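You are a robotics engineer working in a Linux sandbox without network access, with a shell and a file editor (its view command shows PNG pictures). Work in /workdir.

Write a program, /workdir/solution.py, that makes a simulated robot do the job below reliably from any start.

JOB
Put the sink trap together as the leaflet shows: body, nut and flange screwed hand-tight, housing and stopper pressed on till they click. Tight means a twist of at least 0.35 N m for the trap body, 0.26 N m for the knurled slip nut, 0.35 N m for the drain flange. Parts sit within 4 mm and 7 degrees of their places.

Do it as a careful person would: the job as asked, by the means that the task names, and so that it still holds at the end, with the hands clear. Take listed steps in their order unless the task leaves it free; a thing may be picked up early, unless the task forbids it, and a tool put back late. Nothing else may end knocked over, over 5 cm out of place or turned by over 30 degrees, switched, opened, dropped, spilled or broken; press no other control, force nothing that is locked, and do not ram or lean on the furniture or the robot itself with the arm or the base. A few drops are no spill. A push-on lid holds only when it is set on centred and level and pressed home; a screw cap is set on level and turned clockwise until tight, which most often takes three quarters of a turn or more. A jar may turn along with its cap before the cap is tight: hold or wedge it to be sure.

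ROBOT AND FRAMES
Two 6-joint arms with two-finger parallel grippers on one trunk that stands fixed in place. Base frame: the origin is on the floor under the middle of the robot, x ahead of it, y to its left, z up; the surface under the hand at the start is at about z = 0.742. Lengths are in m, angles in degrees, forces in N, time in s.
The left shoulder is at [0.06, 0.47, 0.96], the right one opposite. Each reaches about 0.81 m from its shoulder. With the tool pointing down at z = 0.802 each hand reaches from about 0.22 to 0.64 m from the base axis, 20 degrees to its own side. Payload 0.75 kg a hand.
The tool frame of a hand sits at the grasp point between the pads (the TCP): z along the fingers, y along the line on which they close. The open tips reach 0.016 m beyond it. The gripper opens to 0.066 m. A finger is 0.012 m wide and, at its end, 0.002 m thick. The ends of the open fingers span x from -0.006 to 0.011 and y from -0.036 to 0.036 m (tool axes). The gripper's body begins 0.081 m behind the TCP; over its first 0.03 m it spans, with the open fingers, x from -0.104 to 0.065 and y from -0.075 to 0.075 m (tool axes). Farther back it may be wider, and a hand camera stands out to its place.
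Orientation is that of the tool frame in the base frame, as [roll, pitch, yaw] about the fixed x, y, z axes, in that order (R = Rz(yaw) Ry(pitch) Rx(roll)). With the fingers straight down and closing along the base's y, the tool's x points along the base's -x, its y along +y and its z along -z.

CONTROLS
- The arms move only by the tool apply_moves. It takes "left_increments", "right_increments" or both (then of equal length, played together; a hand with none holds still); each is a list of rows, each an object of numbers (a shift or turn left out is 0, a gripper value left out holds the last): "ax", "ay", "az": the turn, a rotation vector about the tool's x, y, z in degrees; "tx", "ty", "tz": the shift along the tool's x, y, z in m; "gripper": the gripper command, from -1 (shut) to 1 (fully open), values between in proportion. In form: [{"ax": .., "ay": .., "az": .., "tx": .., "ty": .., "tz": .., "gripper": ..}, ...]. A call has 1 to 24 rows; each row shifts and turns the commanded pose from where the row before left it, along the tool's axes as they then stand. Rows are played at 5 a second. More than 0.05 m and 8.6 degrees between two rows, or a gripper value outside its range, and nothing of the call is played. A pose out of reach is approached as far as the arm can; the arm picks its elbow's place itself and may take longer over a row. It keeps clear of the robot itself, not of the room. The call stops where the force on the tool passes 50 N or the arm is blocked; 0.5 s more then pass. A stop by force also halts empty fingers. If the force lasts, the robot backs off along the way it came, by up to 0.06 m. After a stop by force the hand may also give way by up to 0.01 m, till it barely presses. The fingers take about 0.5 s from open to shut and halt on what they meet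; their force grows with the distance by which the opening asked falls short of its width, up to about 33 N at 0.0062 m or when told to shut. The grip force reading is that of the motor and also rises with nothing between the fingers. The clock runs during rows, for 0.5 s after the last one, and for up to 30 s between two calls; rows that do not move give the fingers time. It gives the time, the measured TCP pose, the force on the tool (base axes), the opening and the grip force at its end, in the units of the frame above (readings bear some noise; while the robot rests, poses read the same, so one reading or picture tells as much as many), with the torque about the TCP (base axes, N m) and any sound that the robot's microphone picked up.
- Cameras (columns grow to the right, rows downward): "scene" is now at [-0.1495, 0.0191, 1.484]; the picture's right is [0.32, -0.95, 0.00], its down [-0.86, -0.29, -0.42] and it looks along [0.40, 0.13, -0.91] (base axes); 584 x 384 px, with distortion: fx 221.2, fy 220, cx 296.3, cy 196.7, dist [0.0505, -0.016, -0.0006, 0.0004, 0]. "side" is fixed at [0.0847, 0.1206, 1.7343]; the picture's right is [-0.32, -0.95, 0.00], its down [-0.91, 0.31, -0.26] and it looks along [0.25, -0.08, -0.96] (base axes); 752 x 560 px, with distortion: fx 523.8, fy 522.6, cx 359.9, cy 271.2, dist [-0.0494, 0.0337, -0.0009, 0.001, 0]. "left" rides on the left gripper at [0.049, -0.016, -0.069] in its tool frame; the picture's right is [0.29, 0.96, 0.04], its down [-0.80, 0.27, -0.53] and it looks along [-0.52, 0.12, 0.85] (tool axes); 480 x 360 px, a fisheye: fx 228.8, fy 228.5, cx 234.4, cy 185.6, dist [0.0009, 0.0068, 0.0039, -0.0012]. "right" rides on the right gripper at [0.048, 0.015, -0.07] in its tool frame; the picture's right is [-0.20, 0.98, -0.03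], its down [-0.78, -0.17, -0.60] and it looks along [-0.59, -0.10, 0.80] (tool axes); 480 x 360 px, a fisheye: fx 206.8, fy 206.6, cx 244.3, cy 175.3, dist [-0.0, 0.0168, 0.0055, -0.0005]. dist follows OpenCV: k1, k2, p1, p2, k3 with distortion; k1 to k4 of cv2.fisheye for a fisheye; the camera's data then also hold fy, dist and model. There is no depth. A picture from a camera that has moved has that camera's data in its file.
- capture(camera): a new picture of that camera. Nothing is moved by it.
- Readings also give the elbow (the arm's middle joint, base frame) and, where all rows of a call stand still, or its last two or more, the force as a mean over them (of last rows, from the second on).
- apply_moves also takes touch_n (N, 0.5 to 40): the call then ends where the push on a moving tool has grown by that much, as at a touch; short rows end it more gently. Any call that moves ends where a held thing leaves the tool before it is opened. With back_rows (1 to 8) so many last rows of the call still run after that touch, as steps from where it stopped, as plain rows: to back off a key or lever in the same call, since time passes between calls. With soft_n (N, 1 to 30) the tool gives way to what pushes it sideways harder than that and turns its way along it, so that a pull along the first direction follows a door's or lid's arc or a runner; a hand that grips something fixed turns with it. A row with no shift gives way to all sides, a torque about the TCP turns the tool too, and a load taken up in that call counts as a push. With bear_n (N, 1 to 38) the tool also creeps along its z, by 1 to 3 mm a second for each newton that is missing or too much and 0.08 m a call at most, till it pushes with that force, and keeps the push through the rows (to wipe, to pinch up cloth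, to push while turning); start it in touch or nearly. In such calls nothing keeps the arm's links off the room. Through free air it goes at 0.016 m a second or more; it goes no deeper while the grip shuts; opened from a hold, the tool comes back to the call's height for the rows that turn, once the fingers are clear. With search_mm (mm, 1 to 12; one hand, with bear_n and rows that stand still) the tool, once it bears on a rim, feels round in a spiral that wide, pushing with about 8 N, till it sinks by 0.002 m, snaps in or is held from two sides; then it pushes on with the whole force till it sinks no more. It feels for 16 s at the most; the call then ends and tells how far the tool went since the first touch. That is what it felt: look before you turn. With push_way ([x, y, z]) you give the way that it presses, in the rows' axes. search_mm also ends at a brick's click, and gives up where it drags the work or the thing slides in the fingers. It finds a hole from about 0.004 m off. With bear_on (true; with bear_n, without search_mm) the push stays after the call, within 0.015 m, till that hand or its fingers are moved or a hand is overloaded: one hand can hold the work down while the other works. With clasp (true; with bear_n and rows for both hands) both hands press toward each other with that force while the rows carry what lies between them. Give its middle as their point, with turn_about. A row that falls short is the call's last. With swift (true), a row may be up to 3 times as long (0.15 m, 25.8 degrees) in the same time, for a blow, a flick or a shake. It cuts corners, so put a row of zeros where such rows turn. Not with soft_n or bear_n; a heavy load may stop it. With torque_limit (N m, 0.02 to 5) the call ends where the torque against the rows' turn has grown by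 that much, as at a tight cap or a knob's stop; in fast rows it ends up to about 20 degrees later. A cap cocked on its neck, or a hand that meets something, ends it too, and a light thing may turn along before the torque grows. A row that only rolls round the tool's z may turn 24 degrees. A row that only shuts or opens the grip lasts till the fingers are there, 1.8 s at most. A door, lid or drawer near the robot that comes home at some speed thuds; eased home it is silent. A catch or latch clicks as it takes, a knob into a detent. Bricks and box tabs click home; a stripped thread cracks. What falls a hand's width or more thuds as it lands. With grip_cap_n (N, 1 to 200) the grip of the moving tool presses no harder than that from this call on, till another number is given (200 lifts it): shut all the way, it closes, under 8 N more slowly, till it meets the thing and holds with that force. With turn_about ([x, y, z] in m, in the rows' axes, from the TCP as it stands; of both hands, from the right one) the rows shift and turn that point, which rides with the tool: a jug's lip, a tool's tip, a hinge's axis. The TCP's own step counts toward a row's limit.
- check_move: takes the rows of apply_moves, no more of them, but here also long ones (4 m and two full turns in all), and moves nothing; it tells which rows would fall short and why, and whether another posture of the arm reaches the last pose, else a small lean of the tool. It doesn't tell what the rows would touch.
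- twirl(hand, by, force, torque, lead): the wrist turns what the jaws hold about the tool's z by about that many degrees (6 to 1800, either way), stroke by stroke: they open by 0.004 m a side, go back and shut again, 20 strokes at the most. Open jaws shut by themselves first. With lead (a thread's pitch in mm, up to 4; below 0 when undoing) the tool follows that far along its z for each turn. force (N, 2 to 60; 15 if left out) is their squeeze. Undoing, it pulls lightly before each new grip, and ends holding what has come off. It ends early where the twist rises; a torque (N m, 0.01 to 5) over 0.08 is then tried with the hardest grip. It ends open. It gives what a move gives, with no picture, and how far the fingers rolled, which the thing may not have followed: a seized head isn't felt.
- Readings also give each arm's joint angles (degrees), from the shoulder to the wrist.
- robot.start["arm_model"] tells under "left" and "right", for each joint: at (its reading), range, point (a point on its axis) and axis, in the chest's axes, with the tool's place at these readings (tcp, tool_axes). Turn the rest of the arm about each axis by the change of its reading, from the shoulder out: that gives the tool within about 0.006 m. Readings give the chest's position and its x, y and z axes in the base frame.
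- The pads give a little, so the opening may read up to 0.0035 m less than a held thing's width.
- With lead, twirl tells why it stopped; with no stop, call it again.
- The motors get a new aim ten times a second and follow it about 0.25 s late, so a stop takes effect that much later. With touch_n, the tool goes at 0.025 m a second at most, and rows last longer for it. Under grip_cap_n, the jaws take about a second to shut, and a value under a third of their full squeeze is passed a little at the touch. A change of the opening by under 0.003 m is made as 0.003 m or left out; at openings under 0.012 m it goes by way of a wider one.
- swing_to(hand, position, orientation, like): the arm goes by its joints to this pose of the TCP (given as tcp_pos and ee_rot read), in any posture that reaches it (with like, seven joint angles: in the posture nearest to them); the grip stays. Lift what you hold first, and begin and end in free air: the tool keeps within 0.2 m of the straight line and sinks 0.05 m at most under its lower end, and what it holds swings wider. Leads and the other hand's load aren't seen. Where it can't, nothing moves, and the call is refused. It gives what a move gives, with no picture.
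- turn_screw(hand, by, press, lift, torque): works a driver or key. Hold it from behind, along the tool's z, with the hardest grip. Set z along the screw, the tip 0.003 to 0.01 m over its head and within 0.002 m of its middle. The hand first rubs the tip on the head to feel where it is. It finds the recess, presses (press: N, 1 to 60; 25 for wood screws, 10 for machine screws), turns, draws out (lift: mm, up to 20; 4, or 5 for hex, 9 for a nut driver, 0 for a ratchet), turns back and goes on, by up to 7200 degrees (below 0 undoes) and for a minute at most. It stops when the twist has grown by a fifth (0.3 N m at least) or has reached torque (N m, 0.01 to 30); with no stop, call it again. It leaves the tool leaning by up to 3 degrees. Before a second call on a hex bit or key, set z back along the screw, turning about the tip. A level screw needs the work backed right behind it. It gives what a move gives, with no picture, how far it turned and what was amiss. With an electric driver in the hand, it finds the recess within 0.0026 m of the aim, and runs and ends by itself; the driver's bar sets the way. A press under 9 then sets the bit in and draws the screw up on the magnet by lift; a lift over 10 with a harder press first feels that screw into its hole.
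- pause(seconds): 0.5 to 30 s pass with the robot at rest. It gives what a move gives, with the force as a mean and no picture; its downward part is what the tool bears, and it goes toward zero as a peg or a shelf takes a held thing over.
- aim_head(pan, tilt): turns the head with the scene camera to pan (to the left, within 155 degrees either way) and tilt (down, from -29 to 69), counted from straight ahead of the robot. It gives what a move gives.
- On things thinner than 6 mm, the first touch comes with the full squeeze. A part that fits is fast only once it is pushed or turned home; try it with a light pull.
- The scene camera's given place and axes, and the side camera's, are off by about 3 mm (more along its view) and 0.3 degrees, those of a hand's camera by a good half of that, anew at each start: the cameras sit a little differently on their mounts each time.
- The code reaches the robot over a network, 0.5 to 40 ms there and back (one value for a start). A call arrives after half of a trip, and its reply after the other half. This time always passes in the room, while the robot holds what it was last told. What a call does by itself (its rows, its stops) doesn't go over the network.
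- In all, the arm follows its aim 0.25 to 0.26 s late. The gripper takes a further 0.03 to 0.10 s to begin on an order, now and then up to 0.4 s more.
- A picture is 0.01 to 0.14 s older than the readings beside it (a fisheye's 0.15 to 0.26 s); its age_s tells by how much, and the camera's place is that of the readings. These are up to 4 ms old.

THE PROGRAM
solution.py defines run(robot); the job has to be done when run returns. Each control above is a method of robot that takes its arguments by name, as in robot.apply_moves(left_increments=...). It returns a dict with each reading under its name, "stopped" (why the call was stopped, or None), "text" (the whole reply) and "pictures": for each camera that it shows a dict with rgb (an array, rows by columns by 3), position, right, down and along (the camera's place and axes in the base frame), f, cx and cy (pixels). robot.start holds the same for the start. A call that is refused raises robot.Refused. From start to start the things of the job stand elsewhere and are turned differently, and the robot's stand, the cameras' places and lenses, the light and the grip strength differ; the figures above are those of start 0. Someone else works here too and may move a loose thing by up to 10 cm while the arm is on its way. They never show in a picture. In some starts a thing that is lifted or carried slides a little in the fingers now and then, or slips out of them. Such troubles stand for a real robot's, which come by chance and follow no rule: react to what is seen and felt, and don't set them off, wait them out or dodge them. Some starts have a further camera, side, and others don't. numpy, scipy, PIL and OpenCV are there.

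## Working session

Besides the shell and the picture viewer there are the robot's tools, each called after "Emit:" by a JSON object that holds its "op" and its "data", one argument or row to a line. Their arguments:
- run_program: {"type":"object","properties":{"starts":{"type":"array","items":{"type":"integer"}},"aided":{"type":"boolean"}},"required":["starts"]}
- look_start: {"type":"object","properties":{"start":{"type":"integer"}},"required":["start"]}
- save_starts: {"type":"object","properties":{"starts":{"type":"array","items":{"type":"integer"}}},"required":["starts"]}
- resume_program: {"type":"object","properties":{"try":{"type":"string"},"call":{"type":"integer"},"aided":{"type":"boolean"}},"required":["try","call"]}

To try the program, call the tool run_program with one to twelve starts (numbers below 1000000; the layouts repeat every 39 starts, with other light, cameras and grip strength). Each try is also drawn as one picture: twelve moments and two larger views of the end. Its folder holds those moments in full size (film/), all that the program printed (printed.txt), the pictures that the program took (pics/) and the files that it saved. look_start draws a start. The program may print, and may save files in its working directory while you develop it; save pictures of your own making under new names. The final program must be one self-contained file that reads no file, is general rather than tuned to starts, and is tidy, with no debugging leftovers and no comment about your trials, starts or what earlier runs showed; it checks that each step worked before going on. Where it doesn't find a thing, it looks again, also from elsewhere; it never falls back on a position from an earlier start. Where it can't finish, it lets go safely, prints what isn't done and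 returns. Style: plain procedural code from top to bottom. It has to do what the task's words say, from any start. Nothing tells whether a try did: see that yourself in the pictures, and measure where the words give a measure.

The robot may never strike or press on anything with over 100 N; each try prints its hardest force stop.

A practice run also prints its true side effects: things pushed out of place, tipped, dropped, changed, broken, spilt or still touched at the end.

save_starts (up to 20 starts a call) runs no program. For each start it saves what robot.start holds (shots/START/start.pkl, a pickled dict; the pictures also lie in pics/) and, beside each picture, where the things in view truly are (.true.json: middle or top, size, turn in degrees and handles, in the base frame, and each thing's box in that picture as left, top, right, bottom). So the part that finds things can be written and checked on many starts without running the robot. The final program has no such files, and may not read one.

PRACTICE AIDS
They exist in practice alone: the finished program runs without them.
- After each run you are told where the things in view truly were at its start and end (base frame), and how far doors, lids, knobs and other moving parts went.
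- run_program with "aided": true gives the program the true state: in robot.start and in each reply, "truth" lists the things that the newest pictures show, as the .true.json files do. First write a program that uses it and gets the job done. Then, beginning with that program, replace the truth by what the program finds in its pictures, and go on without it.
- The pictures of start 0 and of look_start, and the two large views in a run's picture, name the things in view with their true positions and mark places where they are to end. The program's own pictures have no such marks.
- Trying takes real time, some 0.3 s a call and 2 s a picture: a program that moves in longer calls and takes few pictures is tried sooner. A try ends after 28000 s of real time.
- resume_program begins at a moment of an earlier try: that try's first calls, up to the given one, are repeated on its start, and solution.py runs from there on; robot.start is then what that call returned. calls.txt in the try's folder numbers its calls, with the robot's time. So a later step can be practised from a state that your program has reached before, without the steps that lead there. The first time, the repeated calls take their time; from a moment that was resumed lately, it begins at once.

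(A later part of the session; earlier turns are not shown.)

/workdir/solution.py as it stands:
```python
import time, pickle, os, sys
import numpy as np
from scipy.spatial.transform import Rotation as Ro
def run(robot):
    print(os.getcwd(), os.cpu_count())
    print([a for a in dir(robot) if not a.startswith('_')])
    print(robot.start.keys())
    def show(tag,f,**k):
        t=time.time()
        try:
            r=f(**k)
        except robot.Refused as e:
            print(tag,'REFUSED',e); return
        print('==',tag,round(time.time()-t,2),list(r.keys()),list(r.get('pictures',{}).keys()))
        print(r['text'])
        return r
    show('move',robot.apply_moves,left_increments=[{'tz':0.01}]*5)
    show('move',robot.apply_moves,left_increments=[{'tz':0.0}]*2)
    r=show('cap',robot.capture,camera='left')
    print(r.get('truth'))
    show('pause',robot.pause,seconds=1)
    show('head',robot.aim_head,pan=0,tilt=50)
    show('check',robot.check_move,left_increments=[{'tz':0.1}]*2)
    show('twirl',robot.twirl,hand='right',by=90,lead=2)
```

```bash
cd /workdir; ls -R runs/004_start0 | head -40; cat runs/004_start0/calls.txt; grep -v -e '^right' -e '^chest' runs/004_start0/printed.txt | cut -c1-1500 | head -90
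```

```text
runs/004_start0:
calls.txt
film
film.png
pics
printed.txt
solution.py

runs/004_start0/film:
00_0s.png
01_0s.png
02_5s.png
03_5s.png
04_5s.png
05_5s.png
06_10s.png
07_10s.png
08_10s.png
09_10s.png
10_10s.png
11_10s.png

runs/004_start0/pics:
000_left.json
000_left.png
000_right.json
000_right.png
000_scene.json
000_scene.png
000_side.json
000_side.png
003_left.json
003_left.png
1 1.6 s apply_moves
2 2.5 s apply_moves
3 2.6 s capture
4 4.1 s pause
5 5.4 s aim_head
6 5.4 s check_move
7 10.5 s twirl
/workdir/runs/004_start0 2
['Refused', 'start']
dict_keys(['stopped', 'text', 't', 'left_tcp_pos', 'left_ee_rot', 'left_wrist_force', 'left_moment', 'left_finger_gap', 'left_gripper_force', 'left_joint angles', 'left_elbow', 'right_tcp_pos', 'right_ee_rot', 'right_wrist_force', 'right_moment', 'right_finger_gap', 'right_gripper_force', 'right_joint angles', 'right_elbow', 'chest position', 'chest axes', 'head pan, tilt', 'truth', 'pictures', 'arm_model'])
== move 0.85 ['stopped', 'text', 't', 'left_tcp_pos', 'left_ee_rot', 'left_wrist_force', 'left_moment', 'left_finger_gap', 'left_gripper_force', 'left_joint angles', 'left_elbow', 'right_tcp_pos', 'right_ee_rot', 'right_wrist_force', 'right_moment', 'right_finger_gap', 'right_gripper_force', 'right_joint angles', 'right_elbow', "left joints allow a turn about the tool's z of", 'chest position', 'chest axes', 'head pan, tilt', 'truth', 'pictures'] []
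t: 1.6
left_tcp_pos: [0.3106, 0.1681, 1.0144]
left_ee_rot: [179.5, -0.3, 179.8]
left_wrist_force: [1.3, -1.5, 1.5]
left_moment: [0.05, 0.08, 0.01]
left_finger_gap: 0.066
left_gripper_force: 0.1
left_joint angles: [50.3, 7.2, 0.0, 89.8, 0.0, 83.7, 50.1]
left_elbow: [0.122, 0.3959, 1.2499]
left joints allow a turn about the tool's z of: [220.0, -120.0]
head pan, tilt: [18.5, 65.0]
== move 0.48 ['stopped', 'text', 't', 'left_tcp_pos', 'left_ee_rot', 'left_wrist_force', 'left_mean force', 'left_moment', 'left_finger_gap', 'left_gripper_force', 'left_joint angles', 'left_elbow', 'right_tcp_pos', 'right_ee_rot', 'right_wrist_force', 'right_mean force', 'right_moment', 'right_finger_gap', 'right_gripper_force', 'right_joint angles', 'right_elbow', "left joints allow a turn about the tool's z of", 'chest position', 'chest axes', 'head pan, tilt', 'truth', 'pictures'] []
t: 2.5
left_tcp_pos: [0.3106, 0.1681, 1.0139]
left_ee_rot: [179.5, -0.3, 179.8]
left_wrist_force: [-0.3, -0.1, 1.1]
left_mean force: [1.22, -0.85, 1.97]
left_moment: [0.11, 0.13, -0.01]
left_finger_gap: 0.066
left_gripper_force: 0.0
left_joint angles: [50.3, 7.2, 0.0, 89.8, 0.0, 83.6, 50.1]
left_elbow: [0.122, 0.3959, 1.2499]
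left joints allow a turn about the tool's z of: [220.0, -120.0]
head pan, tilt: [18.5, 65.0]
== cap 0.54 ['stopped', 'text', 'taken', 'truth', 'pictures'] ['left']
taken
[{'name': 'trap cup', 'centre': [0.411, -0.026, 0.771], 'size': [0.05, 0.05, 0.049], 'yaw': -52.0, 'tilt': 0, 'foot_top_z': [0.747, 0.796]}, {'name': 'hair strainer', 'centre': [0.386, 0.045, 0.773], 'size': [0.032, 0.032, 0.052], 'yaw': 58.0, 'tilt': 0, 'foot_top_z': [0.747, 0.799]}, {'name': 'black gasket', 'centre': [0.302, 0.276, 0.756], 'size': [0.05, 0.05, 0.003], 'yaw': 116.0, 'tilt': 0, 'foot_top_z': [0.755, 0.758]}, {'name': 'inlet pipe', 'centre': [0.368, 0.24, 0.782], 'size': [0.03, 0.03, 0.07], 'yaw': 89.0, 'tilt': 0, 'foot_top_z': [0.747, 0.817]}, {'name': 'blue slip washer', 'centre': [0.308, 0.193, 0.758], 'size': [0.036, 0.036, 0.006], 'yaw': -88.0, 'tilt': 0, 'foot_top_z': [0.755, 0.76]}, {'name': 'red basin seal', 'centre': [0.308, 0.115, 0.758], 'size': [0.05, 0.05, 0.007], 'yaw': 96.0, 'tilt': 0, 'foot_top_z': [0.755, 0.761]}, {'name': 'trap body', 'centre': [0.524, 0.009, 0.773], 'size': [0.05, 0.069, 0.052], 'yaw': -30.0, 'tilt': 0, 'foot_top_z': [0.747, 0.799]}, {'name': 'knurled slip nut', 'centre': [0.409, -0.14, 0.756], 'size': [0.046, 0.046, 0.017], 'yaw': -90.0, 'tilt': 0, 'foot_top_z': [0.747, 0.764]}, {'name': 'brass drain housing', 'centre': [0.543, -0.103, 0.763], 'size': [0.05, 0.05, 0.036], 'yaw': -96.0, 'tilt': 10, 'foot_top_z': [0.74, 0.785]}, {'name': 'drain flange', 'centre': [0.318, -0.085, 0.757], 'size': [0.054, 0.054, 0.02], 'yaw': 48.0, 'tilt': 0, 'foot_top_z': [0.747, 0.767]}, {'name': 'pop-up stopper', 'centre': [0.338, -0.29, 0.76
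== pause 0.74 ['stopped', 'text', 't', 'left_tcp_pos', 'left_ee_rot', 'left_wrist_force', 'left_mean force', 'left_moment', 'left_finger_gap', 'left_gripper_force', 'left_joint angles', 'left_elbow', 'right_tcp_pos', 'right_ee_rot', 'right_wrist_force', 'right_mean force', 'right_moment', 'right_finger_gap', 'right_gripper_force', 'right_joint angles', 'right_elbow', 'chest position', 'chest axes', 'head pan, tilt', 'truth', 'pictures'] []
t: 4.1
left_tcp_pos: [0.3106, 0.1681, 1.0139]
left_ee_rot: [179.5, -0.3, 179.8]
left_wrist_force: [0.3, -0.8, 1.6]
left_mean force: [0.61, -1.09, 1.63]
left_moment: [0.1, 0.09, 0.01]
left_finger_gap: 0.066
left_gripper_force: 0.0
left_joint angles: [50.3, 7.2, 0.0, 89.9, 0.0, 83.6, 50.1]
left_elbow: [0.122, 0.3959, 1.2499]
head pan, tilt: [18.5, 65.0]
== head 0.64 ['stopped', 'text', 't', 'left_tcp_pos', 'left_ee_rot', 'left_wrist_force', 'left_moment', 'left_finger_gap', 'left_gripper_force', 'left_joint angles', 'left_elbow', 'right_tcp_pos', 'right_ee_rot', 'right_wrist_force', 'right_moment', 'right_finger_gap', 'right_gripper_force', 'right_joint angles', 'right_elbow', 'chest position', 'chest axes', 'head pan, tilt', 'truth', 'pictures'] []
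t: 5.4
left_tcp_pos: [0.3106, 0.1681, 1.0139]
left_ee_rot: [179.5, -0.3, 179.8]
left_wrist_force: [1.0, -0.8, 2.0]
left_moment: [0.08, 0.12, 0.03]
left_finger_gap: 0.066
left_gripper_force: 0.0
left_joint angles: [50.3, 7.2, 0.0, 89.9, 0.0, 83.6, 50.1]
left_elbow: [0.122, 0.3959, 1.2499]
head pan, tilt: [0.0, 50.0]
== check 0.23 ['stopped', 'text', 'every row is in reach', 'truth', 'pictures'] []
every row is in reach
== twirl 2.54 ['stopped', 'text', 't', 'left_tcp_pos', 'left_ee_rot', 'left_wrist_force', 'left_mean force', 'left_moment', 'left_finger_gap', 'left_gripper_force', 'left_joint angles', 'left_elbow', 'right_tcp_pos', 'right_ee_rot', 'right_wrist_force', 'right_mean force', 'right_moment', 'right_finger_gap', 'right_gripper_force', 'right_joint angles', 'right_elbow', 'chest position', 'chest axes', 'head pan, tilt', 'fingers rolled', 'strokes', 'truth', 'pictures'] []
t: 10.5
left_tcp_pos: [0.3106, 0.1681, 1.0139]
left_ee_rot: [179.5, -0.3, 179.8]
left_wrist_force: [0.7, -0.7, 2.2]
left_mean force: [0.83, -0.78, 1.74]
left_moment: [0.09, 0.09, -0.01]
left_finger_gap: 0.066
left_gripper_force: 0.0
left_joint angles: [50.3, 7.2, 0.0, 89.9, 0.0, 83.6, 50.1]
left_elbow: [0.122, 0.3959, 1.2499]
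head pan, tilt: [0.0, 50.0]
fingers rolled: 0.0
strokes: 0
stopped: the jaws are shut, and hold nothing
```

View /workdir/runs/004_start0/film.png

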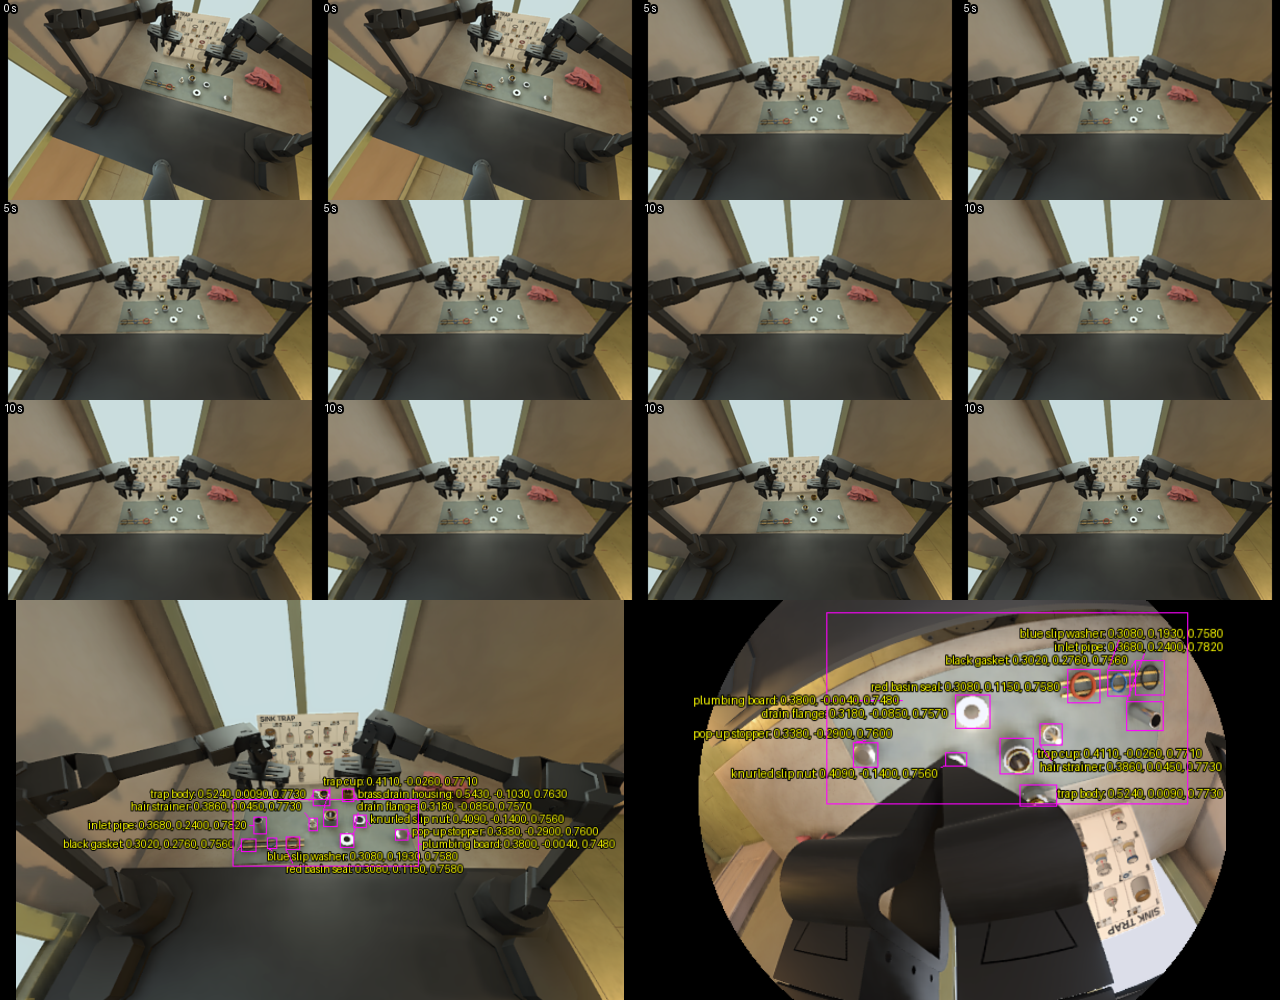

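View /workdir/runs/003_start15/pics/000_side.png

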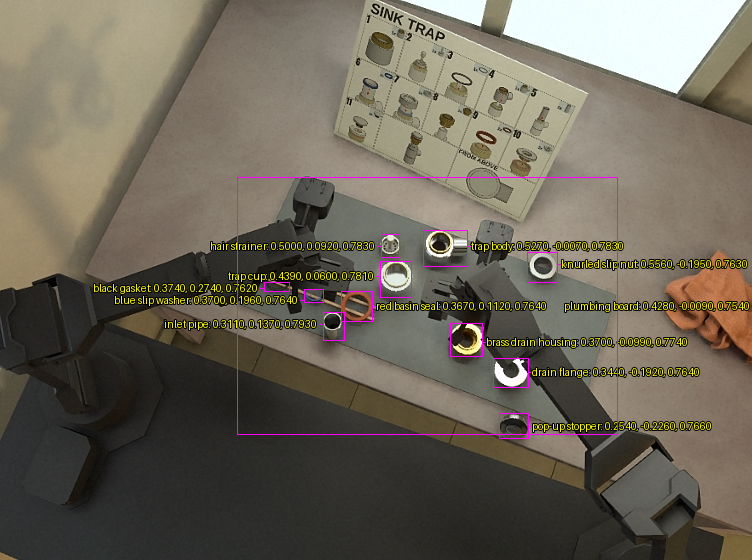

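```bash
cd /workdir && mkdir -p dev && cat > dev/cam.py <<'E'
import numpy as np, json, pickle, cv2
from scipy.spatial.transform import Rotation as Ro
np.set_printoptions(precision=4,suppress=True,linewidth=200)
def camR(p):
    R=np.array([p['right'],p['down'],p['along']],float).T
    u,_,v=np.linalg.svd(R); return u@v
def proj(p,X):
    X=np.asarray(X,float); d=p['dist']
    if p['model']=='fisheye':
        r=np.hypot(X[...,0],X[...,1])+1e-12; th=np.arctan2(r,X[...,2]); t2=th*th
        k=th*(1+t2*(d[0]+t2*(d[1]+t2*(d[2]+t2*d[3]))))/r
        x,y=X[...,0]*k,X[...,1]*k
    else:
        a,b=X[...,0]/X[...,2],X[...,1]/X[...,2]; r2=a*a+b*b; k=1+r2*(d[0]+r2*(d[1]+r2*d[4]))
        x=a*k+2*d[2]*a*b+d[3]*(r2+2*a*a); y=b*k+d[2]*(r2+2*b*b)+2*d[3]*a*b
    return np.stack([p['cx']+p['f']*x,p['cy']+p['fy']*y],-1)
E
cat > tmp/pnp.py <<'E'
import sys; sys.path.insert(0,'dev')
from cam import *
from scipy.optimize import least_squares
for h in('left','right'):
  for i in range(26):
    s=pickle.load(open(f'shots/{i}/start.pkl','rb')); p=s['pictures'][h]
    T=[t for t in json.load(open(f'shots/{i}/pics/000_{h}.true.json'))['things'] if 'box' in t and 'size' in t and t['size'][0]<.1]
    if len(T)<6: continue
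    X=np.array([t['centre'] for t in T]); uv=np.array([[(t['box'][0]+t['box'][2])/2,(t['box'][1]+t['box'][3])/2] for t in T])
    R=camR(p); tcp=np.array(s[h+'_tcp_pos'])
    def f(x):
        E=Ro.from_rotvec(x[:3]).as_matrix()
        c=tcp+x[3:]+E@(p['position']-tcp)
        return (proj(p,(X-c)@(E@R))-uv).ravel()
    r=least_squares(f,np.zeros(6),loss='soft_l1')
    r=least_squares(f,r.x,loss='cauchy',f_scale=.7)
    print(h,i,np.degrees(r.x[:3]).round(1),(r.x[3:]*1000).round(1),np.median(abs(r.fun)).round(2),len(T))
E
python3 tmp/pnp.py
```

```text
left 0 [ 2.6 -5.1 -2.7] [-9.6 -2.8 -4.1] 0.16 9
left 1 [ 1.  -1.4  2.1] [-9.9  4.8 -6.4] 0.17 9
left 2 [-0.9  1.  -3.7] [ 9.8 -4.1  1.4] 0.28 10
left 3 [-1.  -0.2  1.3] [-15.3   4.8   0.1] 0.28 10
left 4 [ 3.2 -4.2  0.1] [-10.3   3.8  -1.4] 0.31 11
left 5 [-1.4  1.7 -3.2] [ 2.4 -5.9  4.5] 0.56 10
left 6 [1.6 2.1 5.3] [ 0.8  2.7 -2.8] 0.23 8
left 7 [-1.1 -0.8  0.5] [-6.8 -1.7  2.7] 0.37 11
left 8 [3.1 2.2 1.1] [1.2 9.8 0.3] 0.26 9
left 9 [ 1.4  1.3 -1.2] [  7.3 -11.1   6.7] 0.31 9
left 10 [-1.6  0.4  1.1] [-8.8  2.1 -5. ] 0.72 9
left 11 [-1.9  0.9 -5.5] [ 1.4 -1.7  4.9] 0.3 11
left 12 [ 0.3 -1.5  1.9] [-8.6 -9.9 -2.2] 0.33 10
left 13 [-3.1 -1.2  4.6] [-7.7  3.6 -5.5] 0.64 10
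left 14 [ 2.   2.5 -1.5] [3.5 0.4 0.9] 0.43 7
left 15 [ 1.  -7.6  3. ] [-12.4 -11.6  -8. ] 0.22 11
left 16 [-0.8  0.5  3.3] [-2.6 -2.1  3. ] 0.33 11
left 17 [-4.  -0.7  2.7] [-5.2  5.3 -7.3] 0.35 10
left 18 [ 1.  -4.3  0.8] [-7.3 -6.  -6. ] 0.2 10
left 19 [ 0.5 -2.6  0.6] [-0.3 -7.4  6.3] 0.34 10
left 20 [-0.8 -1.6  4. ] [-14.5  -0.2  -2.6] 0.27 9
left 21 [-0.7  5.3 -0.1] [27.3  0.8  3.7] 0.29 9
left 22 [ 4.3 -2.8 -1.9] [ 6.8  3.9 -4.1] 0.37 10
left 23 [0.5 3.3 0.1] [-1.1  1.2  5. ] 0.33 10
left 24 [ 1.3 -0.7  4.1] [-0.7 -0.8  3. ] 0.27 11
left 25 [ 3.2 -1.8  0.2] [ 7.5 -0.4  0.2] 0.51 10
right 0 [ 1.1  0.4 -2.8] [-8.9 -2.6 -2.1] 0.35 11
right 1 [-2.6 -3.4 -3.2] [ 2.5 -4.3 -8.3] 0.28 10
right 2 [ 2.3  0.7 -5.4] [-5.3  0.9 -2.4] 0.35 10
right 3 [ 3.3  1.4 -2. ] [-8.1 -5.2 -1.3] 0.27 8
right 4 [ 0.9 -3.3  0.6] [-10.4   2.8 -10.3] 0.23 11
right 5 [-0.6 -0.8  5.6] [  7.5 -10.4  -2.8] 0.2 10
right 6 [ 1.8 -6.3  1.2] [-15.    9.2  -7.5] 0.21 10
right 7 [3.8 2.7 0.3] [ 0.1 -7.3 -4.3] 0.27 10
right 8 [ 0.7 -1.7 -1.8] [-2.3 -2.3 -5.3] 0.36 10
right 9 [ 2.6 -1.  -1.2] [-12.9  -4.1  -9.1] 0.3 11
right 10 [ 0.3 -3.9  0.5] [-11.3 -11.3 -13.1] 0.33 8
right 11 [ 5.3 -4.3  0.9] [-27.8  -8.3  -6.8] 0.68 11
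right 12 [ 2.7 -2.8  2.9] [ -4.    7.  -10.6] 0.54 10
right 13 [ 2.7 -1.7 -2.8] [-16.9  -3.8  -5.2] 0.21 11
right 14 [-3.1 -4.9  3.7] [ 1.1 14.7  4.2] 0.35 9
right 15 [-0.1 -3.1  2.5] [-3.9 -2.6 -4.4] 0.35 10
right 16 [ 1.1 -3.2  2.1] [1.5 6.4 0.8] 0.17 10
right 17 [ 4.4 -1.4  0.2] [-10.2   4.9  -4.9] 0.31 10
right 18 [ 0.8 -1.4 -2.3] [-17.2  -7.3  -9.7] 0.11 9
right 19 [ 5.5  2.7 -5.1] [-13.9  -6.5  -3.2] 0.25 10
right 20 [ 1.7 -3.8 -2.5] [-10.    5.7  -0.5] 0.2 10
right 21 [ 0.5  0.8 -0.1] [11.6  1.9  3.2] 0.28 10
right 22 [ 0.9  1.6 -0.6] [-5.9 -4.1 -2.4] 0.16 9
right 23 [ 2.  -0.7 -4.8] [-19.5   5.   -6.8] 0.21 9
right 24 [5.1 1.4 1.6] [-5.5  1.3 -9.4] 0.2 11
right 25 [-0.3 -5.2  0.3] [-22.2  -3.9  -9.4] 0.36 9
```

```bash
cd /workdir && cat > dev/logger.py <<'E'
import pickle, time, numpy as np
class Logged:
    """Development proxy: appends every call and reply (without pixels) to log.pkl."""
    def __init__(self, robot):
        self._r=robot; self.start=robot.start; self.Refused=robot.Refused; self.n=0
        self._f=open('log.pkl','wb'); self.truth={}
        self._put('start',{},robot.start)
    def _put(self,name,k,r):
        for t in r.get('truth') or []: self.truth[t['name']]=dict(t,n=self.n)
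        r=dict(r); r['pictures']={c:{a:b for a,b in p.items() if a!='rgb'} for c,p in r.get('pictures',{}).items()}
        pickle.dump((self.n,name,k,r),self._f); self._f.flush()
    def note(self,tag,**k):
        pickle.dump((self.n,'note:'+tag,k,{}),self._f); self._f.flush()
    def __getattr__(self,name):
        def call(**k):
            self.n+=1
            try: r=getattr(self._r,name)(**k)
            except self.Refused as e:
                self._put(name,k,{'refused':str(e)}); raise
            self._put(name,k,r); return r
        return call
def read(d):
    out=[]
    with open(d+'/log.pkl','rb') as f:
        while True:
            try: out.append(pickle.load(f))
            except EOFError: return out
E
cat > dev/kin0.py <<'E'
import numpy as np
from types import SimpleNamespace as NS
from scipy.spatial.transform import Rotation as Ro
J6=[0,1,3,4,5,6]
def rot(v):
    return Ro.from_rotvec(v).as_matrix()
def rotvec(R):
    return Ro.from_matrix(R).as_rotvec()
def pose(R,p):
    T=np.eye(4); T[:3,:3]=R; T[:3,3]=p; return T
def inv(T):
    return pose(T[:3,:3].T,-T[:3,:3].T@T[:3,3])
def make_arm(start,name):
    m=start['arm_model'][name]
    ax=np.array(m['axis'])[J6]; ax/=np.linalg.norm(ax,axis=1)[:,None]
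    chest=np.array([0,0,0.96])
    return NS(name=name,at=np.radians(np.array(m['at'])[J6]),axis=ax,point=np.array(m['point'])[J6]+chest,
      lim=np.radians(np.array(m['range'])[J6]),T0=pose(Ro.from_matrix(np.array(m['tool_axes']).T).as_matrix(),np.array(m['tcp'])+chest))
def chain(a,q):
    T=np.eye(4); A=[];P=[]
    for i in range(6):
        A.append(T[:3,:3]@a.axis[i]); P.append(T[:3,:3]@a.point[i]+T[:3,3])
        R=rot(a.axis[i]*(q[i]-a.at[i])); T=T@pose(R,a.point[i]-R@a.point[i])
    return T@a.T0,np.array(A),np.array(P)
def fk(a,q): return chain(a,q)[0]
def jac(a,q):
    T,A,P=chain(a,q); return T,np.vstack([np.cross(A,T[:3,3]-P).T,A.T])
def ik(a,G,q):
    q=np.array(q,float)
    for _ in range(60):
        T,J=jac(a,q); e=np.r_[G[:3,3]-T[:3,3],rotvec(G[:3,:3]@T[:3,:3].T)]
        if abs(e).max()<1e-7: return q
        d=np.linalg.solve(J.T@J+1e-6*np.eye(6),J.T@e); q+=d*min(1,.3/abs(d).max())
    return None
def readT(r,h): return pose(Ro.from_euler('xyz',r[h+'_ee_rot'],degrees=True).as_matrix(),r[h+'_tcp_pos'])
def readq(r,h): return np.radians(np.array(r[h+'_joint angles'])[J6])
def rows_for(a,qs):
    rows=[]; T=fk(a,a.cmd)
    for q in qs:
        N=fk(a,q); D=inv(T)@N; v=np.degrees(rotvec(D[:3,:3])); T=N
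        rows.append(dict(zip(('tx','ty','tz','ax','ay','az'),map(float,np.r_[D[:3,3],v]))))
    return rows
def goq(robot,a,q,**k):
    n=1
    while True:
        qs=[a.cmd+(q-a.cmd)*(i+1)/n for i in range(n)]
        rows=rows_for(a,qs)
        if all(np.linalg.norm([r['tx'],r['ty'],r['tz']])<.04 and np.linalg.norm([r['ax'],r['ay'],r['az']])<8 for r in rows): break
        n+=1
    rows+= [{'tz':0.0}]*2
    for i in range(0,len(rows),24):
        r=robot.apply_moves(**{a.name+'_increments':rows[i:i+24]},**k)
        if r['stopped']: print('STOP',r['stopped'])
    a.cmd=q.copy(); return r
E
cat > tmp/e1.py <<'E'
def run(robot):
    robot=Logged(robot); s=robot.start
    rng=np.random.default_rng(1)
    arms=[make_arm(s,h) for h in('left','right')]
    park=np.radians([0,0,85,0,90,0])
    for a in arms:
        T=fk(a,park)
        r=robot.swing_to(hand=a.name,position=T[:3,3].tolist(),orientation=Ro.from_matrix(T[:3,:3]).as_euler('xyz',degrees=True).tolist(),like=[0,0,0,85,0,90,0])
        a.cmd=park.copy(); robot.note('at',h=a.name,cmd=a.cmd.copy())
    for pt in((0,52),(20,60),(-20,45)):
        robot.aim_head(pan=pt[0],tilt=pt[1]); robot.capture(camera='scene')
    robot.capture(camera='side')
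    for a in arms:
        k=0
        while k<36:
            q=np.radians([rng.uniform(25,65),rng.uniform(5,65),rng.uniform(15,110),rng.uniform(-30,30),rng.uniform(20,115),rng.uniform(-150,165) if k%2 else rng.uniform(0,90)])
            if k>=28: q=np.radians([rng.uniform(35,65),rng.uniform(15,60),rng.uniform(60,130),rng.uniform(-30,30),rng.uniform(-60,-20),rng.uniform(-20,20)])
            T,A,P=chain(a,q); p=T[:3,3]
            if not(.87<p[2]<1.02 and .28<p[0]<.56) or P[4][2]<.88 or T[2,2]>.05: continue
            if k<28 and T[2,2]>-.75: continue
            mid=[chain(a,a.cmd+(q-a.cmd)*u) for u in np.linspace(0,1,8)]
            if min(m[0][2,3] for m in mid)<.86 or max(m[0][0,3] for m in mid)>.6: continue
            if k==28:
                robot.swing_to(hand=a.name,position=T[:3,3].tolist(),orientation=Ro.from_matrix(T[:3,:3]).as_euler('xyz',degrees=True).tolist(),like=np.insert(np.degrees(q),2,0).tolist()); a.cmd=q
            goq(robot,a,q); robot.note('at',h=a.name,cmd=a.cmd.copy()); robot.capture(camera=a.name)
            if k==10:
                for j in range(6):
                    for d in (2,.3,.3,-.3,-.3,-.3,-.3,-.3,-.3,-2,1.2):
                        q=a.cmd.copy(); q[j]+=np.radians(d)
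                        goq(robot,a,q); robot.note('at',h=a.name,cmd=a.cmd.copy())
                        if abs(d)>1: robot.capture(camera=a.name)
            k+=1
        T=fk(a,park)
        r=robot.swing_to(hand=a.name,position=T[:3,3].tolist(),orientation=Ro.from_matrix(T[:3,:3]).as_euler('xyz',degrees=True).tolist(),like=[0,0,0,85,0,90,0])
E
cat dev/logger.py dev/kin0.py tmp/e1.py > solution.py
```

```text
(no output)
```

Emit:
{"op": "run_program", "data": {
  "starts": [1],
  "aided": true
}}

```text
start 1: the program ran to its end; ended at 413 s after 330 calls; force stops 0; side effects: none; picture: runs/005_start1/film.png
truly, at the start (base frame, m): trap cup middle [0.413, -0.04, 0.769], turned 99.0 degrees; hair strainer middle [0.474, 0.259, 0.771], turned -78.0 degrees; black gasket middle [0.392, 0.308, 0.753], turned -85.0 degrees; inlet pipe middle [0.456, 0.088, 0.78], turned -97.0 degrees; blue slip washer middle [0.395, 0.222, 0.755], turned 83.0 degrees; red basin seal middle [0.394, 0.13, 0.755], turned 81.0 degrees; trap body middle [0.53, -0.158, 0.771], turned 175.0 degrees; knurled slip nut middle [0.412, -0.152, 0.753], turned 96.0 degrees; brass drain housing middle [0.351, -0.307, 0.763], turned -160.0 degrees; drain flange middle [0.577, -0.009, 0.755], turned -96.0 degrees; pop-up stopper middle [0.564, -0.265, 0.757], turned 59.0 degrees; plumbing board middle [0.459, 0.007, 0.746], turned -90.0 degrees
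truly, at the end (base frame, m): trap cup middle [0.413, -0.04, 0.769], turned 99.0 degrees; hair strainer middle [0.474, 0.259, 0.771], turned -78.0 degrees; black gasket middle [0.392, 0.308, 0.753], turned -85.0 degrees; inlet pipe middle [0.456, 0.088, 0.78], turned -97.0 degrees; blue slip washer middle [0.395, 0.222, 0.755], turned 83.0 degrees; red basin seal middle [0.394, 0.13, 0.755], turned 81.0 degrees; trap body middle [0.53, -0.158, 0.771], turned 175.0 degrees; knurled slip nut middle [0.412, -0.152, 0.753], turned 96.0 degrees; brass drain housing middle [0.351, -0.307, 0.763], turned -160.0 degrees; drain flange middle [0.577, -0.009, 0.755], turned -96.0 degrees; pop-up stopper middle [0.564, -0.265, 0.757], turned 59.0 degrees; coral towel middle [0.645, -0.528, 0.761], its own corners [[0.605, -0.415, 0.745], [0.566, -0.523, 0.746], [0.546, -0.642, 0.747], [0.637, -0.434, 0.782]], 29% lying open
```

```bash
cd /workdir && cat runs/005_start1/printed.txt | head; cat > tmp/a1.py <<'E'
import sys; sys.path.insert(0,'dev')
from kin0 import *; from logger import read
np.set_printoptions(precision=2,suppress=True,linewidth=220,sign=' ',floatmode='fixed')
L=read('runs/005_start1'); s=L[0][3]
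arms={h:make_arm(s,h) for h in('left','right')}
prev=None;k=0
for n,name,kw,r in L:
    if 'left_tcp_pos' in r: last=r
    if name=='note:at' and kw['h']=='left':
        h=kw['h'];a=arms[h]; q=ik(a,readT(last,h),readq(last,h))
        T,J=jac(a,q); F=np.r_[last.get(h+'_mean force',last[h+'_wrist_force']),last[h+'_moment']]
        k+=1
        if prev is not None and (k<48 or k>96): print(n,'dcmd',np.degrees(kw['cmd']-prev),'err',np.degrees(q-kw['cmd']),'tau',J.T@F,'chk %.2f'%np.degrees(abs(q-readq(last,h)).max()))
        prev=kw['cmd']
E
python3 tmp/a1.py
cat > dev/mont.py <<'E'
import sys,cv2,numpy as np,glob,os
def mont(files,out,cols=4,scale=1.0,labels=None):
    ims=[cv2.imread(f) if isinstance(f,str) else f.copy() for f in files]
    h=max(i.shape[0] for i in ims);w=max(i.shape[1] for i in ims)
    rows=(len(ims)+cols-1)//cols; M=np.zeros((rows*h,cols*w,3),np.uint8)
    for k,i in enumerate(ims):
        t=labels[k] if labels else os.path.basename(files[k]) if isinstance(files[k],str) else ''
        cv2.putText(i,t,(3,14),0,.5,(0,255,255),1)
        M[k//cols*h:k//cols*h+i.shape[0],k%cols*w:k%cols*w+i.shape[1]]=i
    if scale!=1: M=cv2.resize(M,None,fx=scale,fy=scale,interpolation=cv2.INTER_AREA if scale<1 else cv2.INTER_CUBIC)
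    cv2.imwrite(out,M)
if __name__=='__main__':
    mont(sys.argv[3:],'tmp/m.png',int(sys.argv[1]),float(sys.argv[2]))
E
python3 dev/mont.py 4 1 $(ls runs/005_start1/pics/*left.png | sed -n '2,9p;48,55p')
```

```text
10 dcmd [ 58.11  29.55 -17.79 -28.35   1.58  48.43] err [ 0.25  0.34  0.97  0.49 -0.28 -0.09] tau [-0.49  0.37  1.43  0.22  0.97 -0.02] chk 0.10
12 dcmd [-24.97  -8.81  19.07  15.17 -25.49 110.50] err [ 0.05  1.71  0.30  0.13 -0.09 -0.34] tau [ 0.27  0.17 -1.39 -0.08 -1.03 -0.03] chk 0.18
14 dcmd [ 15.58  -0.13   8.50  13.75   2.44 -91.16] err [-0.26  1.49  0.19  0.14 -0.16 -0.06] tau [-0.07  0.14 -1.24 -0.07 -0.95 -0.02] chk 0.07
16 dcmd [ 12.07   9.76 -23.79 -29.10  15.44  71.74] err [-0.18  0.10  1.17  0.52 -0.33 -0.32] tau [-0.75  0.19  1.45  0.08  1.05 -0.05] chk 0.09
18 dcmd [  -2.54  -21.60   22.42    8.40  -28.34 -111.01] err [ 0.18  1.50  0.40 -0.23 -0.08  0.38] tau [ 0.25  0.05 -1.40 -0.12 -0.95  0.02] chk 0.19
20 dcmd [-29.01  34.23 -42.28  33.65  26.48 -42.67] err [-0.24  0.23  1.25  0.09 -0.32  0.05] tau [ 0.04  0.78  1.72 -0.22  1.23 -0.00] chk 0.10
22 dcmd [ 16.01   9.12  -8.11   2.61 -12.18  27.58] err [ 0.11  0.28  1.35  0.04 -0.16 -0.60] tau [ 0.75  0.79  1.75 -0.03  1.53 -0.06] chk 0.08
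24 dcmd [  -8.71  -41.24   42.36   -7.09    7.68 -152.69] err [ 0.03  1.74  0.21  0.18 -0.22  0.17] tau [-0.06 -0.00 -1.43  0.12 -1.12  0.01] chk 0.10
27 dcmd [ -0.45  27.16 -17.44  -9.10 -17.29 191.09] err [-0.03  0.52  0.67  0.17  0.30 -0.19] tau [ 0.01  0.22  1.29  0.03  1.02 -0.02] chk 0.06
29 dcmd [  -2.56   13.70  -26.56   24.82    8.62 -106.15] err [ 0.11  0.13  1.40 -0.32 -0.18  0.37] tau [ 0.69  0.63  1.72 -0.06  1.55  0.01] chk 0.10
31 dcmd [ 10.54  -8.35  10.09   4.49 -10.37  81.32] err [-0.03  2.12  0.58 -0.30 -0.14 -0.16] tau [-0.84 -0.18 -1.76  0.01 -1.61 -0.03] chk 0.07
33 dcmd [ 2.00  0.00  0.00  0.00  0.00  0.00] err [ 0.05  2.06  0.68 -0.21  0.21  0.14] tau [ 0.21  1.26  0.65 -0.18  0.00 -0.06] chk 0.26
35 dcmd [ 0.30  0.00  0.00  0.00  0.00  0.00] err [-0.26  2.10  0.62 -0.11  0.18  0.08] tau [-0.32  0.48 -0.56 -0.03 -0.71 -0.03] chk 0.21
36 dcmd [ 0.30  0.00  0.00  0.00  0.00  0.00] err [-0.21  2.17  0.50 -0.14  0.20  0.17] tau [-0.20  0.65 -0.27 -0.04 -0.54 -0.01] chk 0.08
37 dcmd [-0.30  0.00  0.00  0.00  0.00  0.00] err [ 0.10  2.16  0.48 -0.15  0.21  0.19] tau [-0.35  0.77 -0.07 -0.13 -0.43  0.01] chk 0.08
38 dcmd [-0.30  0.00  0.00  0.00  0.00  0.00] err [ 0.08  2.14  0.58 -0.07  0.05  0.04] tau [-0.30  0.42 -0.67 -0.04 -0.78 -0.05] chk 0.16
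39 dcmd [-0.30  0.00  0.00  0.00  0.00  0.00] err [ 0.06  2.20  0.47  0.11  0.15 -0.20] tau [-0.18  0.44 -0.64  0.01 -0.82 -0.02] chk 0.12
40 dcmd [-0.30  0.00  0.00  0.00  0.00  0.00] err [ 0.15  2.09  0.85  0.18 -0.29 -0.27] tau [-0.67 -0.08 -1.72  0.05 -1.60 -0.01] chk 0.13
41 dcmd [-0.30  0.00  0.00  0.00  0.00  0.00] err [ 0.18  2.20  0.70 -0.05 -0.21 -0.24] tau [-0.72  0.49 -0.94 -0.01 -1.19 -0.01] chk 0.09
42 dcmd [-0.30  0.00  0.00  0.00  0.00  0.00] err [ 0.08  2.18  0.68 -0.07 -0.18 -0.21] tau [-0.46  0.21 -1.13  0.00 -1.15 -0.05] chk 0.09
43 dcmd [-2.00  0.00  0.00  0.00  0.00  0.00] err [-0.14  1.91  0.50 -0.02  0.11  0.15] tau [-0.01  1.05  0.61 -0.19  0.13 -0.04] chk 0.28
45 dcmd [ 1.20  0.00  0.00  0.00  0.00  0.00] err [-0.03  2.00  0.53 -0.09  0.05  0.15] tau [-0.76  0.40 -0.77 -0.10 -1.03  0.02] chk 0.12
47 dcmd [ 0.00  2.00  0.00  0.00  0.00  0.00] err [-0.04  0.49  0.37 -0.03  0.14  0.20] tau [ 0.13 -0.22  0.29 -0.02  0.41  0.02] chk 0.08
49 dcmd [ 0.00  0.30  0.00  0.00  0.00  0.00] err [-0.04  0.67  0.33 -0.45  0.35  0.33] tau [ 0.29  0.09  0.93 -0.04  0.85  0.02] chk 0.11
50 dcmd [ 0.00  0.30  0.00  0.00  0.00  0.00] err [-0.05  0.34  0.45 -0.39 -0.09  0.16] tau [ 0.01 -0.96 -0.77  0.12 -0.25  0.00] chk 0.06
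51 dcmd [ 0.00 -0.30  0.00  0.00  0.00  0.00] err [-0.05  0.58  0.58 -0.36 -0.15  0.12] tau [ 0.20 -0.10  0.44 -0.00  0.43 -0.00] chk 0.18
52 dcmd [ 0.00 -0.30  0.00  0.00  0.00  0.00] err [-0.04  0.94  0.39 -0.22  0.06  0.22] tau [ 0.19 -0.12  0.02 -0.02  0.07 -0.01] chk 0.07
53 dcmd [ 0.00 -0.30  0.00  0.00  0.00  0.00] err [-0.05  1.30  0.26 -0.19  0.20  0.29] tau [-0.34 -0.29 -0.64 -0.01 -0.46 -0.00] chk 0.16
54 dcmd [ 0.00 -0.30  0.00  0.00  0.00  0.00] err [-0.04  1.55  0.59 -0.23 -0.21  0.31] tau [-0.59 -0.42 -1.13  0.02 -0.91 -0.02] chk 0.09
55 dcmd [ 0.00 -0.30  0.00  0.00  0.00  0.00] err [-0.03  1.86  0.53 -0.25  0.22  0.35] tau [ 0.01  1.12  0.74 -0.09  0.15  0.03] chk 0.09
56 dcmd [ 0.00 -0.30  0.00  0.00  0.00  0.00] err [-0.05  2.08  0.53 -0.12  0.32  0.36] tau [ 0.05  0.67  0.09 -0.08 -0.19 -0.02] chk 0.11
57 dcmd [ 0.00 -2.00  0.00  0.00  0.00  0.00] err [-0.04  2.26  0.46 -0.15  0.06  0.34] tau [-0.50  0.33 -0.91  0.06 -1.06  0.06] chk 0.07
59 dcmd [ 0.00  1.20  0.00  0.00  0.00  0.00] err [-0.04  1.09  0.59 -0.04 -0.17  0.29] tau [-0.38 -0.31 -0.96  0.04 -0.75 -0.03] chk 0.05
61 dcmd [ 0.00  0.00  2.00  0.00  0.00  0.00] err [-0.05  1.13  0.26 -0.11  0.13  0.11] tau [-0.42 -0.64 -1.20  0.12 -0.81 -0.01] chk 0.10
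63 dcmd [ 0.00  0.00  0.30  0.00  0.00  0.00] err [-0.04  1.14  0.24 -0.13 -0.06  0.14] tau [-0.43 -0.46 -0.97  0.07 -0.78 -0.01] chk 0.02
64 dcmd [ 0.00  0.00  0.30  0.00  0.00  0.00] err [-0.03  1.14  0.42 -0.17 -0.12  0.15] tau [-0.46 -0.91 -1.45  0.10 -0.92 -0.03] chk 0.04
65 dcmd [ 0.00  0.00 -0.30  0.00  0.00  0.00] err [-0.04  1.11  0.81 -0.11 -0.10  0.14] tau [-0.00  0.30  0.34 -0.07  0.13 -0.03] chk 0.09
66 dcmd [ 0.00  0.00 -0.30  0.00  0.00  0.00] err [-0.06  1.10  1.06 -0.08  0.01  0.06] tau [ 0.21  1.15  1.48 -0.18  0.91  0.04] chk 0.16
67 dcmd [ 0.00  0.00 -0.30  0.00  0.00  0.00] err [-0.01  1.05  0.82 -0.28  0.07  0.29] tau [ 0.35  0.69  1.17 -0.08  0.74  0.00] chk 0.10
68 dcmd [ 0.00  0.00 -0.30  0.00  0.00  0.00] err [-0.04  1.14  0.81 -0.21  0.04  0.21] tau [ 0.15  0.78  1.29 -0.13  0.81  0.01] chk 0.11
69 dcmd [ 0.00  0.00 -0.30  0.00  0.00  0.00] err [-0.06  1.08  1.15 -0.19 -0.10  0.22] tau [ 0.57  0.58  1.15 -0.05  0.83 -0.02] chk 0.14
70 dcmd [ 0.00  0.00 -0.30  0.00  0.00  0.00] err [-0.06  1.04  0.98 -0.32  0.16  0.38] tau [ 0.55  0.44  1.05  0.00  0.84  0.02] chk 0.16
71 dcmd [ 0.00  0.00 -2.00  0.00  0.00  0.00] err [-0.04  1.05  1.49 -0.24 -0.44  0.26] tau [ 0.37  0.71  1.00 -0.13  0.63 -0.03] chk 0.07
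73 dcmd [ 0.00  0.00  1.20  0.00  0.00  0.00] err [-0.05  1.09  0.31 -0.18  0.10 -0.03] tau [-0.15 -0.32 -0.67  0.08 -0.44 -0.01] chk 0.07
75 dcmd [ 0.00  0.00  0.00  2.00  0.00  0.00] err [-0.04  1.13  0.31 -0.34  0.13 -0.03] tau [-0.11  0.27  0.13 -0.07 -0.03 -0.01] chk 0.06
77 dcmd [ 0.00  0.00  0.00  0.30  0.00  0.00] err [-0.02  1.05  0.42 -0.61  0.33  0.00] tau [ 0.25  0.11  0.49 -0.12  0.39 -0.05] chk 0.10
154 dcmd [ -6.66  21.25 -13.37  -1.30 -12.35 -22.59] err [ 0.05  0.28  0.92  0.09  0.19  0.18] tau [-0.27 -0.84  0.23  0.14 -0.28  0.00] chk 0.05
156 dcmd [ -9.58  18.46 -46.15 -38.29  20.74  -9.67] err [-0.02  0.32  1.18 -0.04 -0.09 -0.01] tau [ 0.29 -1.28 -0.07 -0.05 -0.48 -0.01] chk 0.11
158 dcmd [  4.44 -23.74  51.44 -10.26 -15.21  10.78] err [-0.11  1.87 -0.01  0.09  0.39 -0.20] tau [-0.19  1.65  0.13  0.08  0.59  0.00] chk 0.04
160 dcmd [-13.10  -9.50  -3.79  41.65  10.56   5.95] err [-0.17  1.95  0.75 -0.32  0.12  0.05] tau [-0.07  1.73  1.22  0.08  0.55 -0.02] chk 0.16
162 dcmd [ 16.73  -0.51   4.24 -14.69  -3.77  -6.40] err [ 0.22  1.76 -0.01  0.82  0.24 -0.49] tau [ 0.02  1.36 -0.19  0.00  0.38  0.03] chk 0.10
164 dcmd [ -7.64  16.58 -26.61  -5.84   5.32  14.92] err [-0.16  0.34  0.94 -0.59  0.14  0.16] tau [ 0.05 -0.73  0.41  0.00 -0.19  0.01] chk 0.15
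166 dcmd [ 5.01  6.00  2.39 15.63 -5.67  7.28] err [-0.07  0.40  0.12 -0.23  0.31 -0.15] tau [-0.09 -0.89 -0.74 -0.04 -0.20 -0.02] chk 0.16
```

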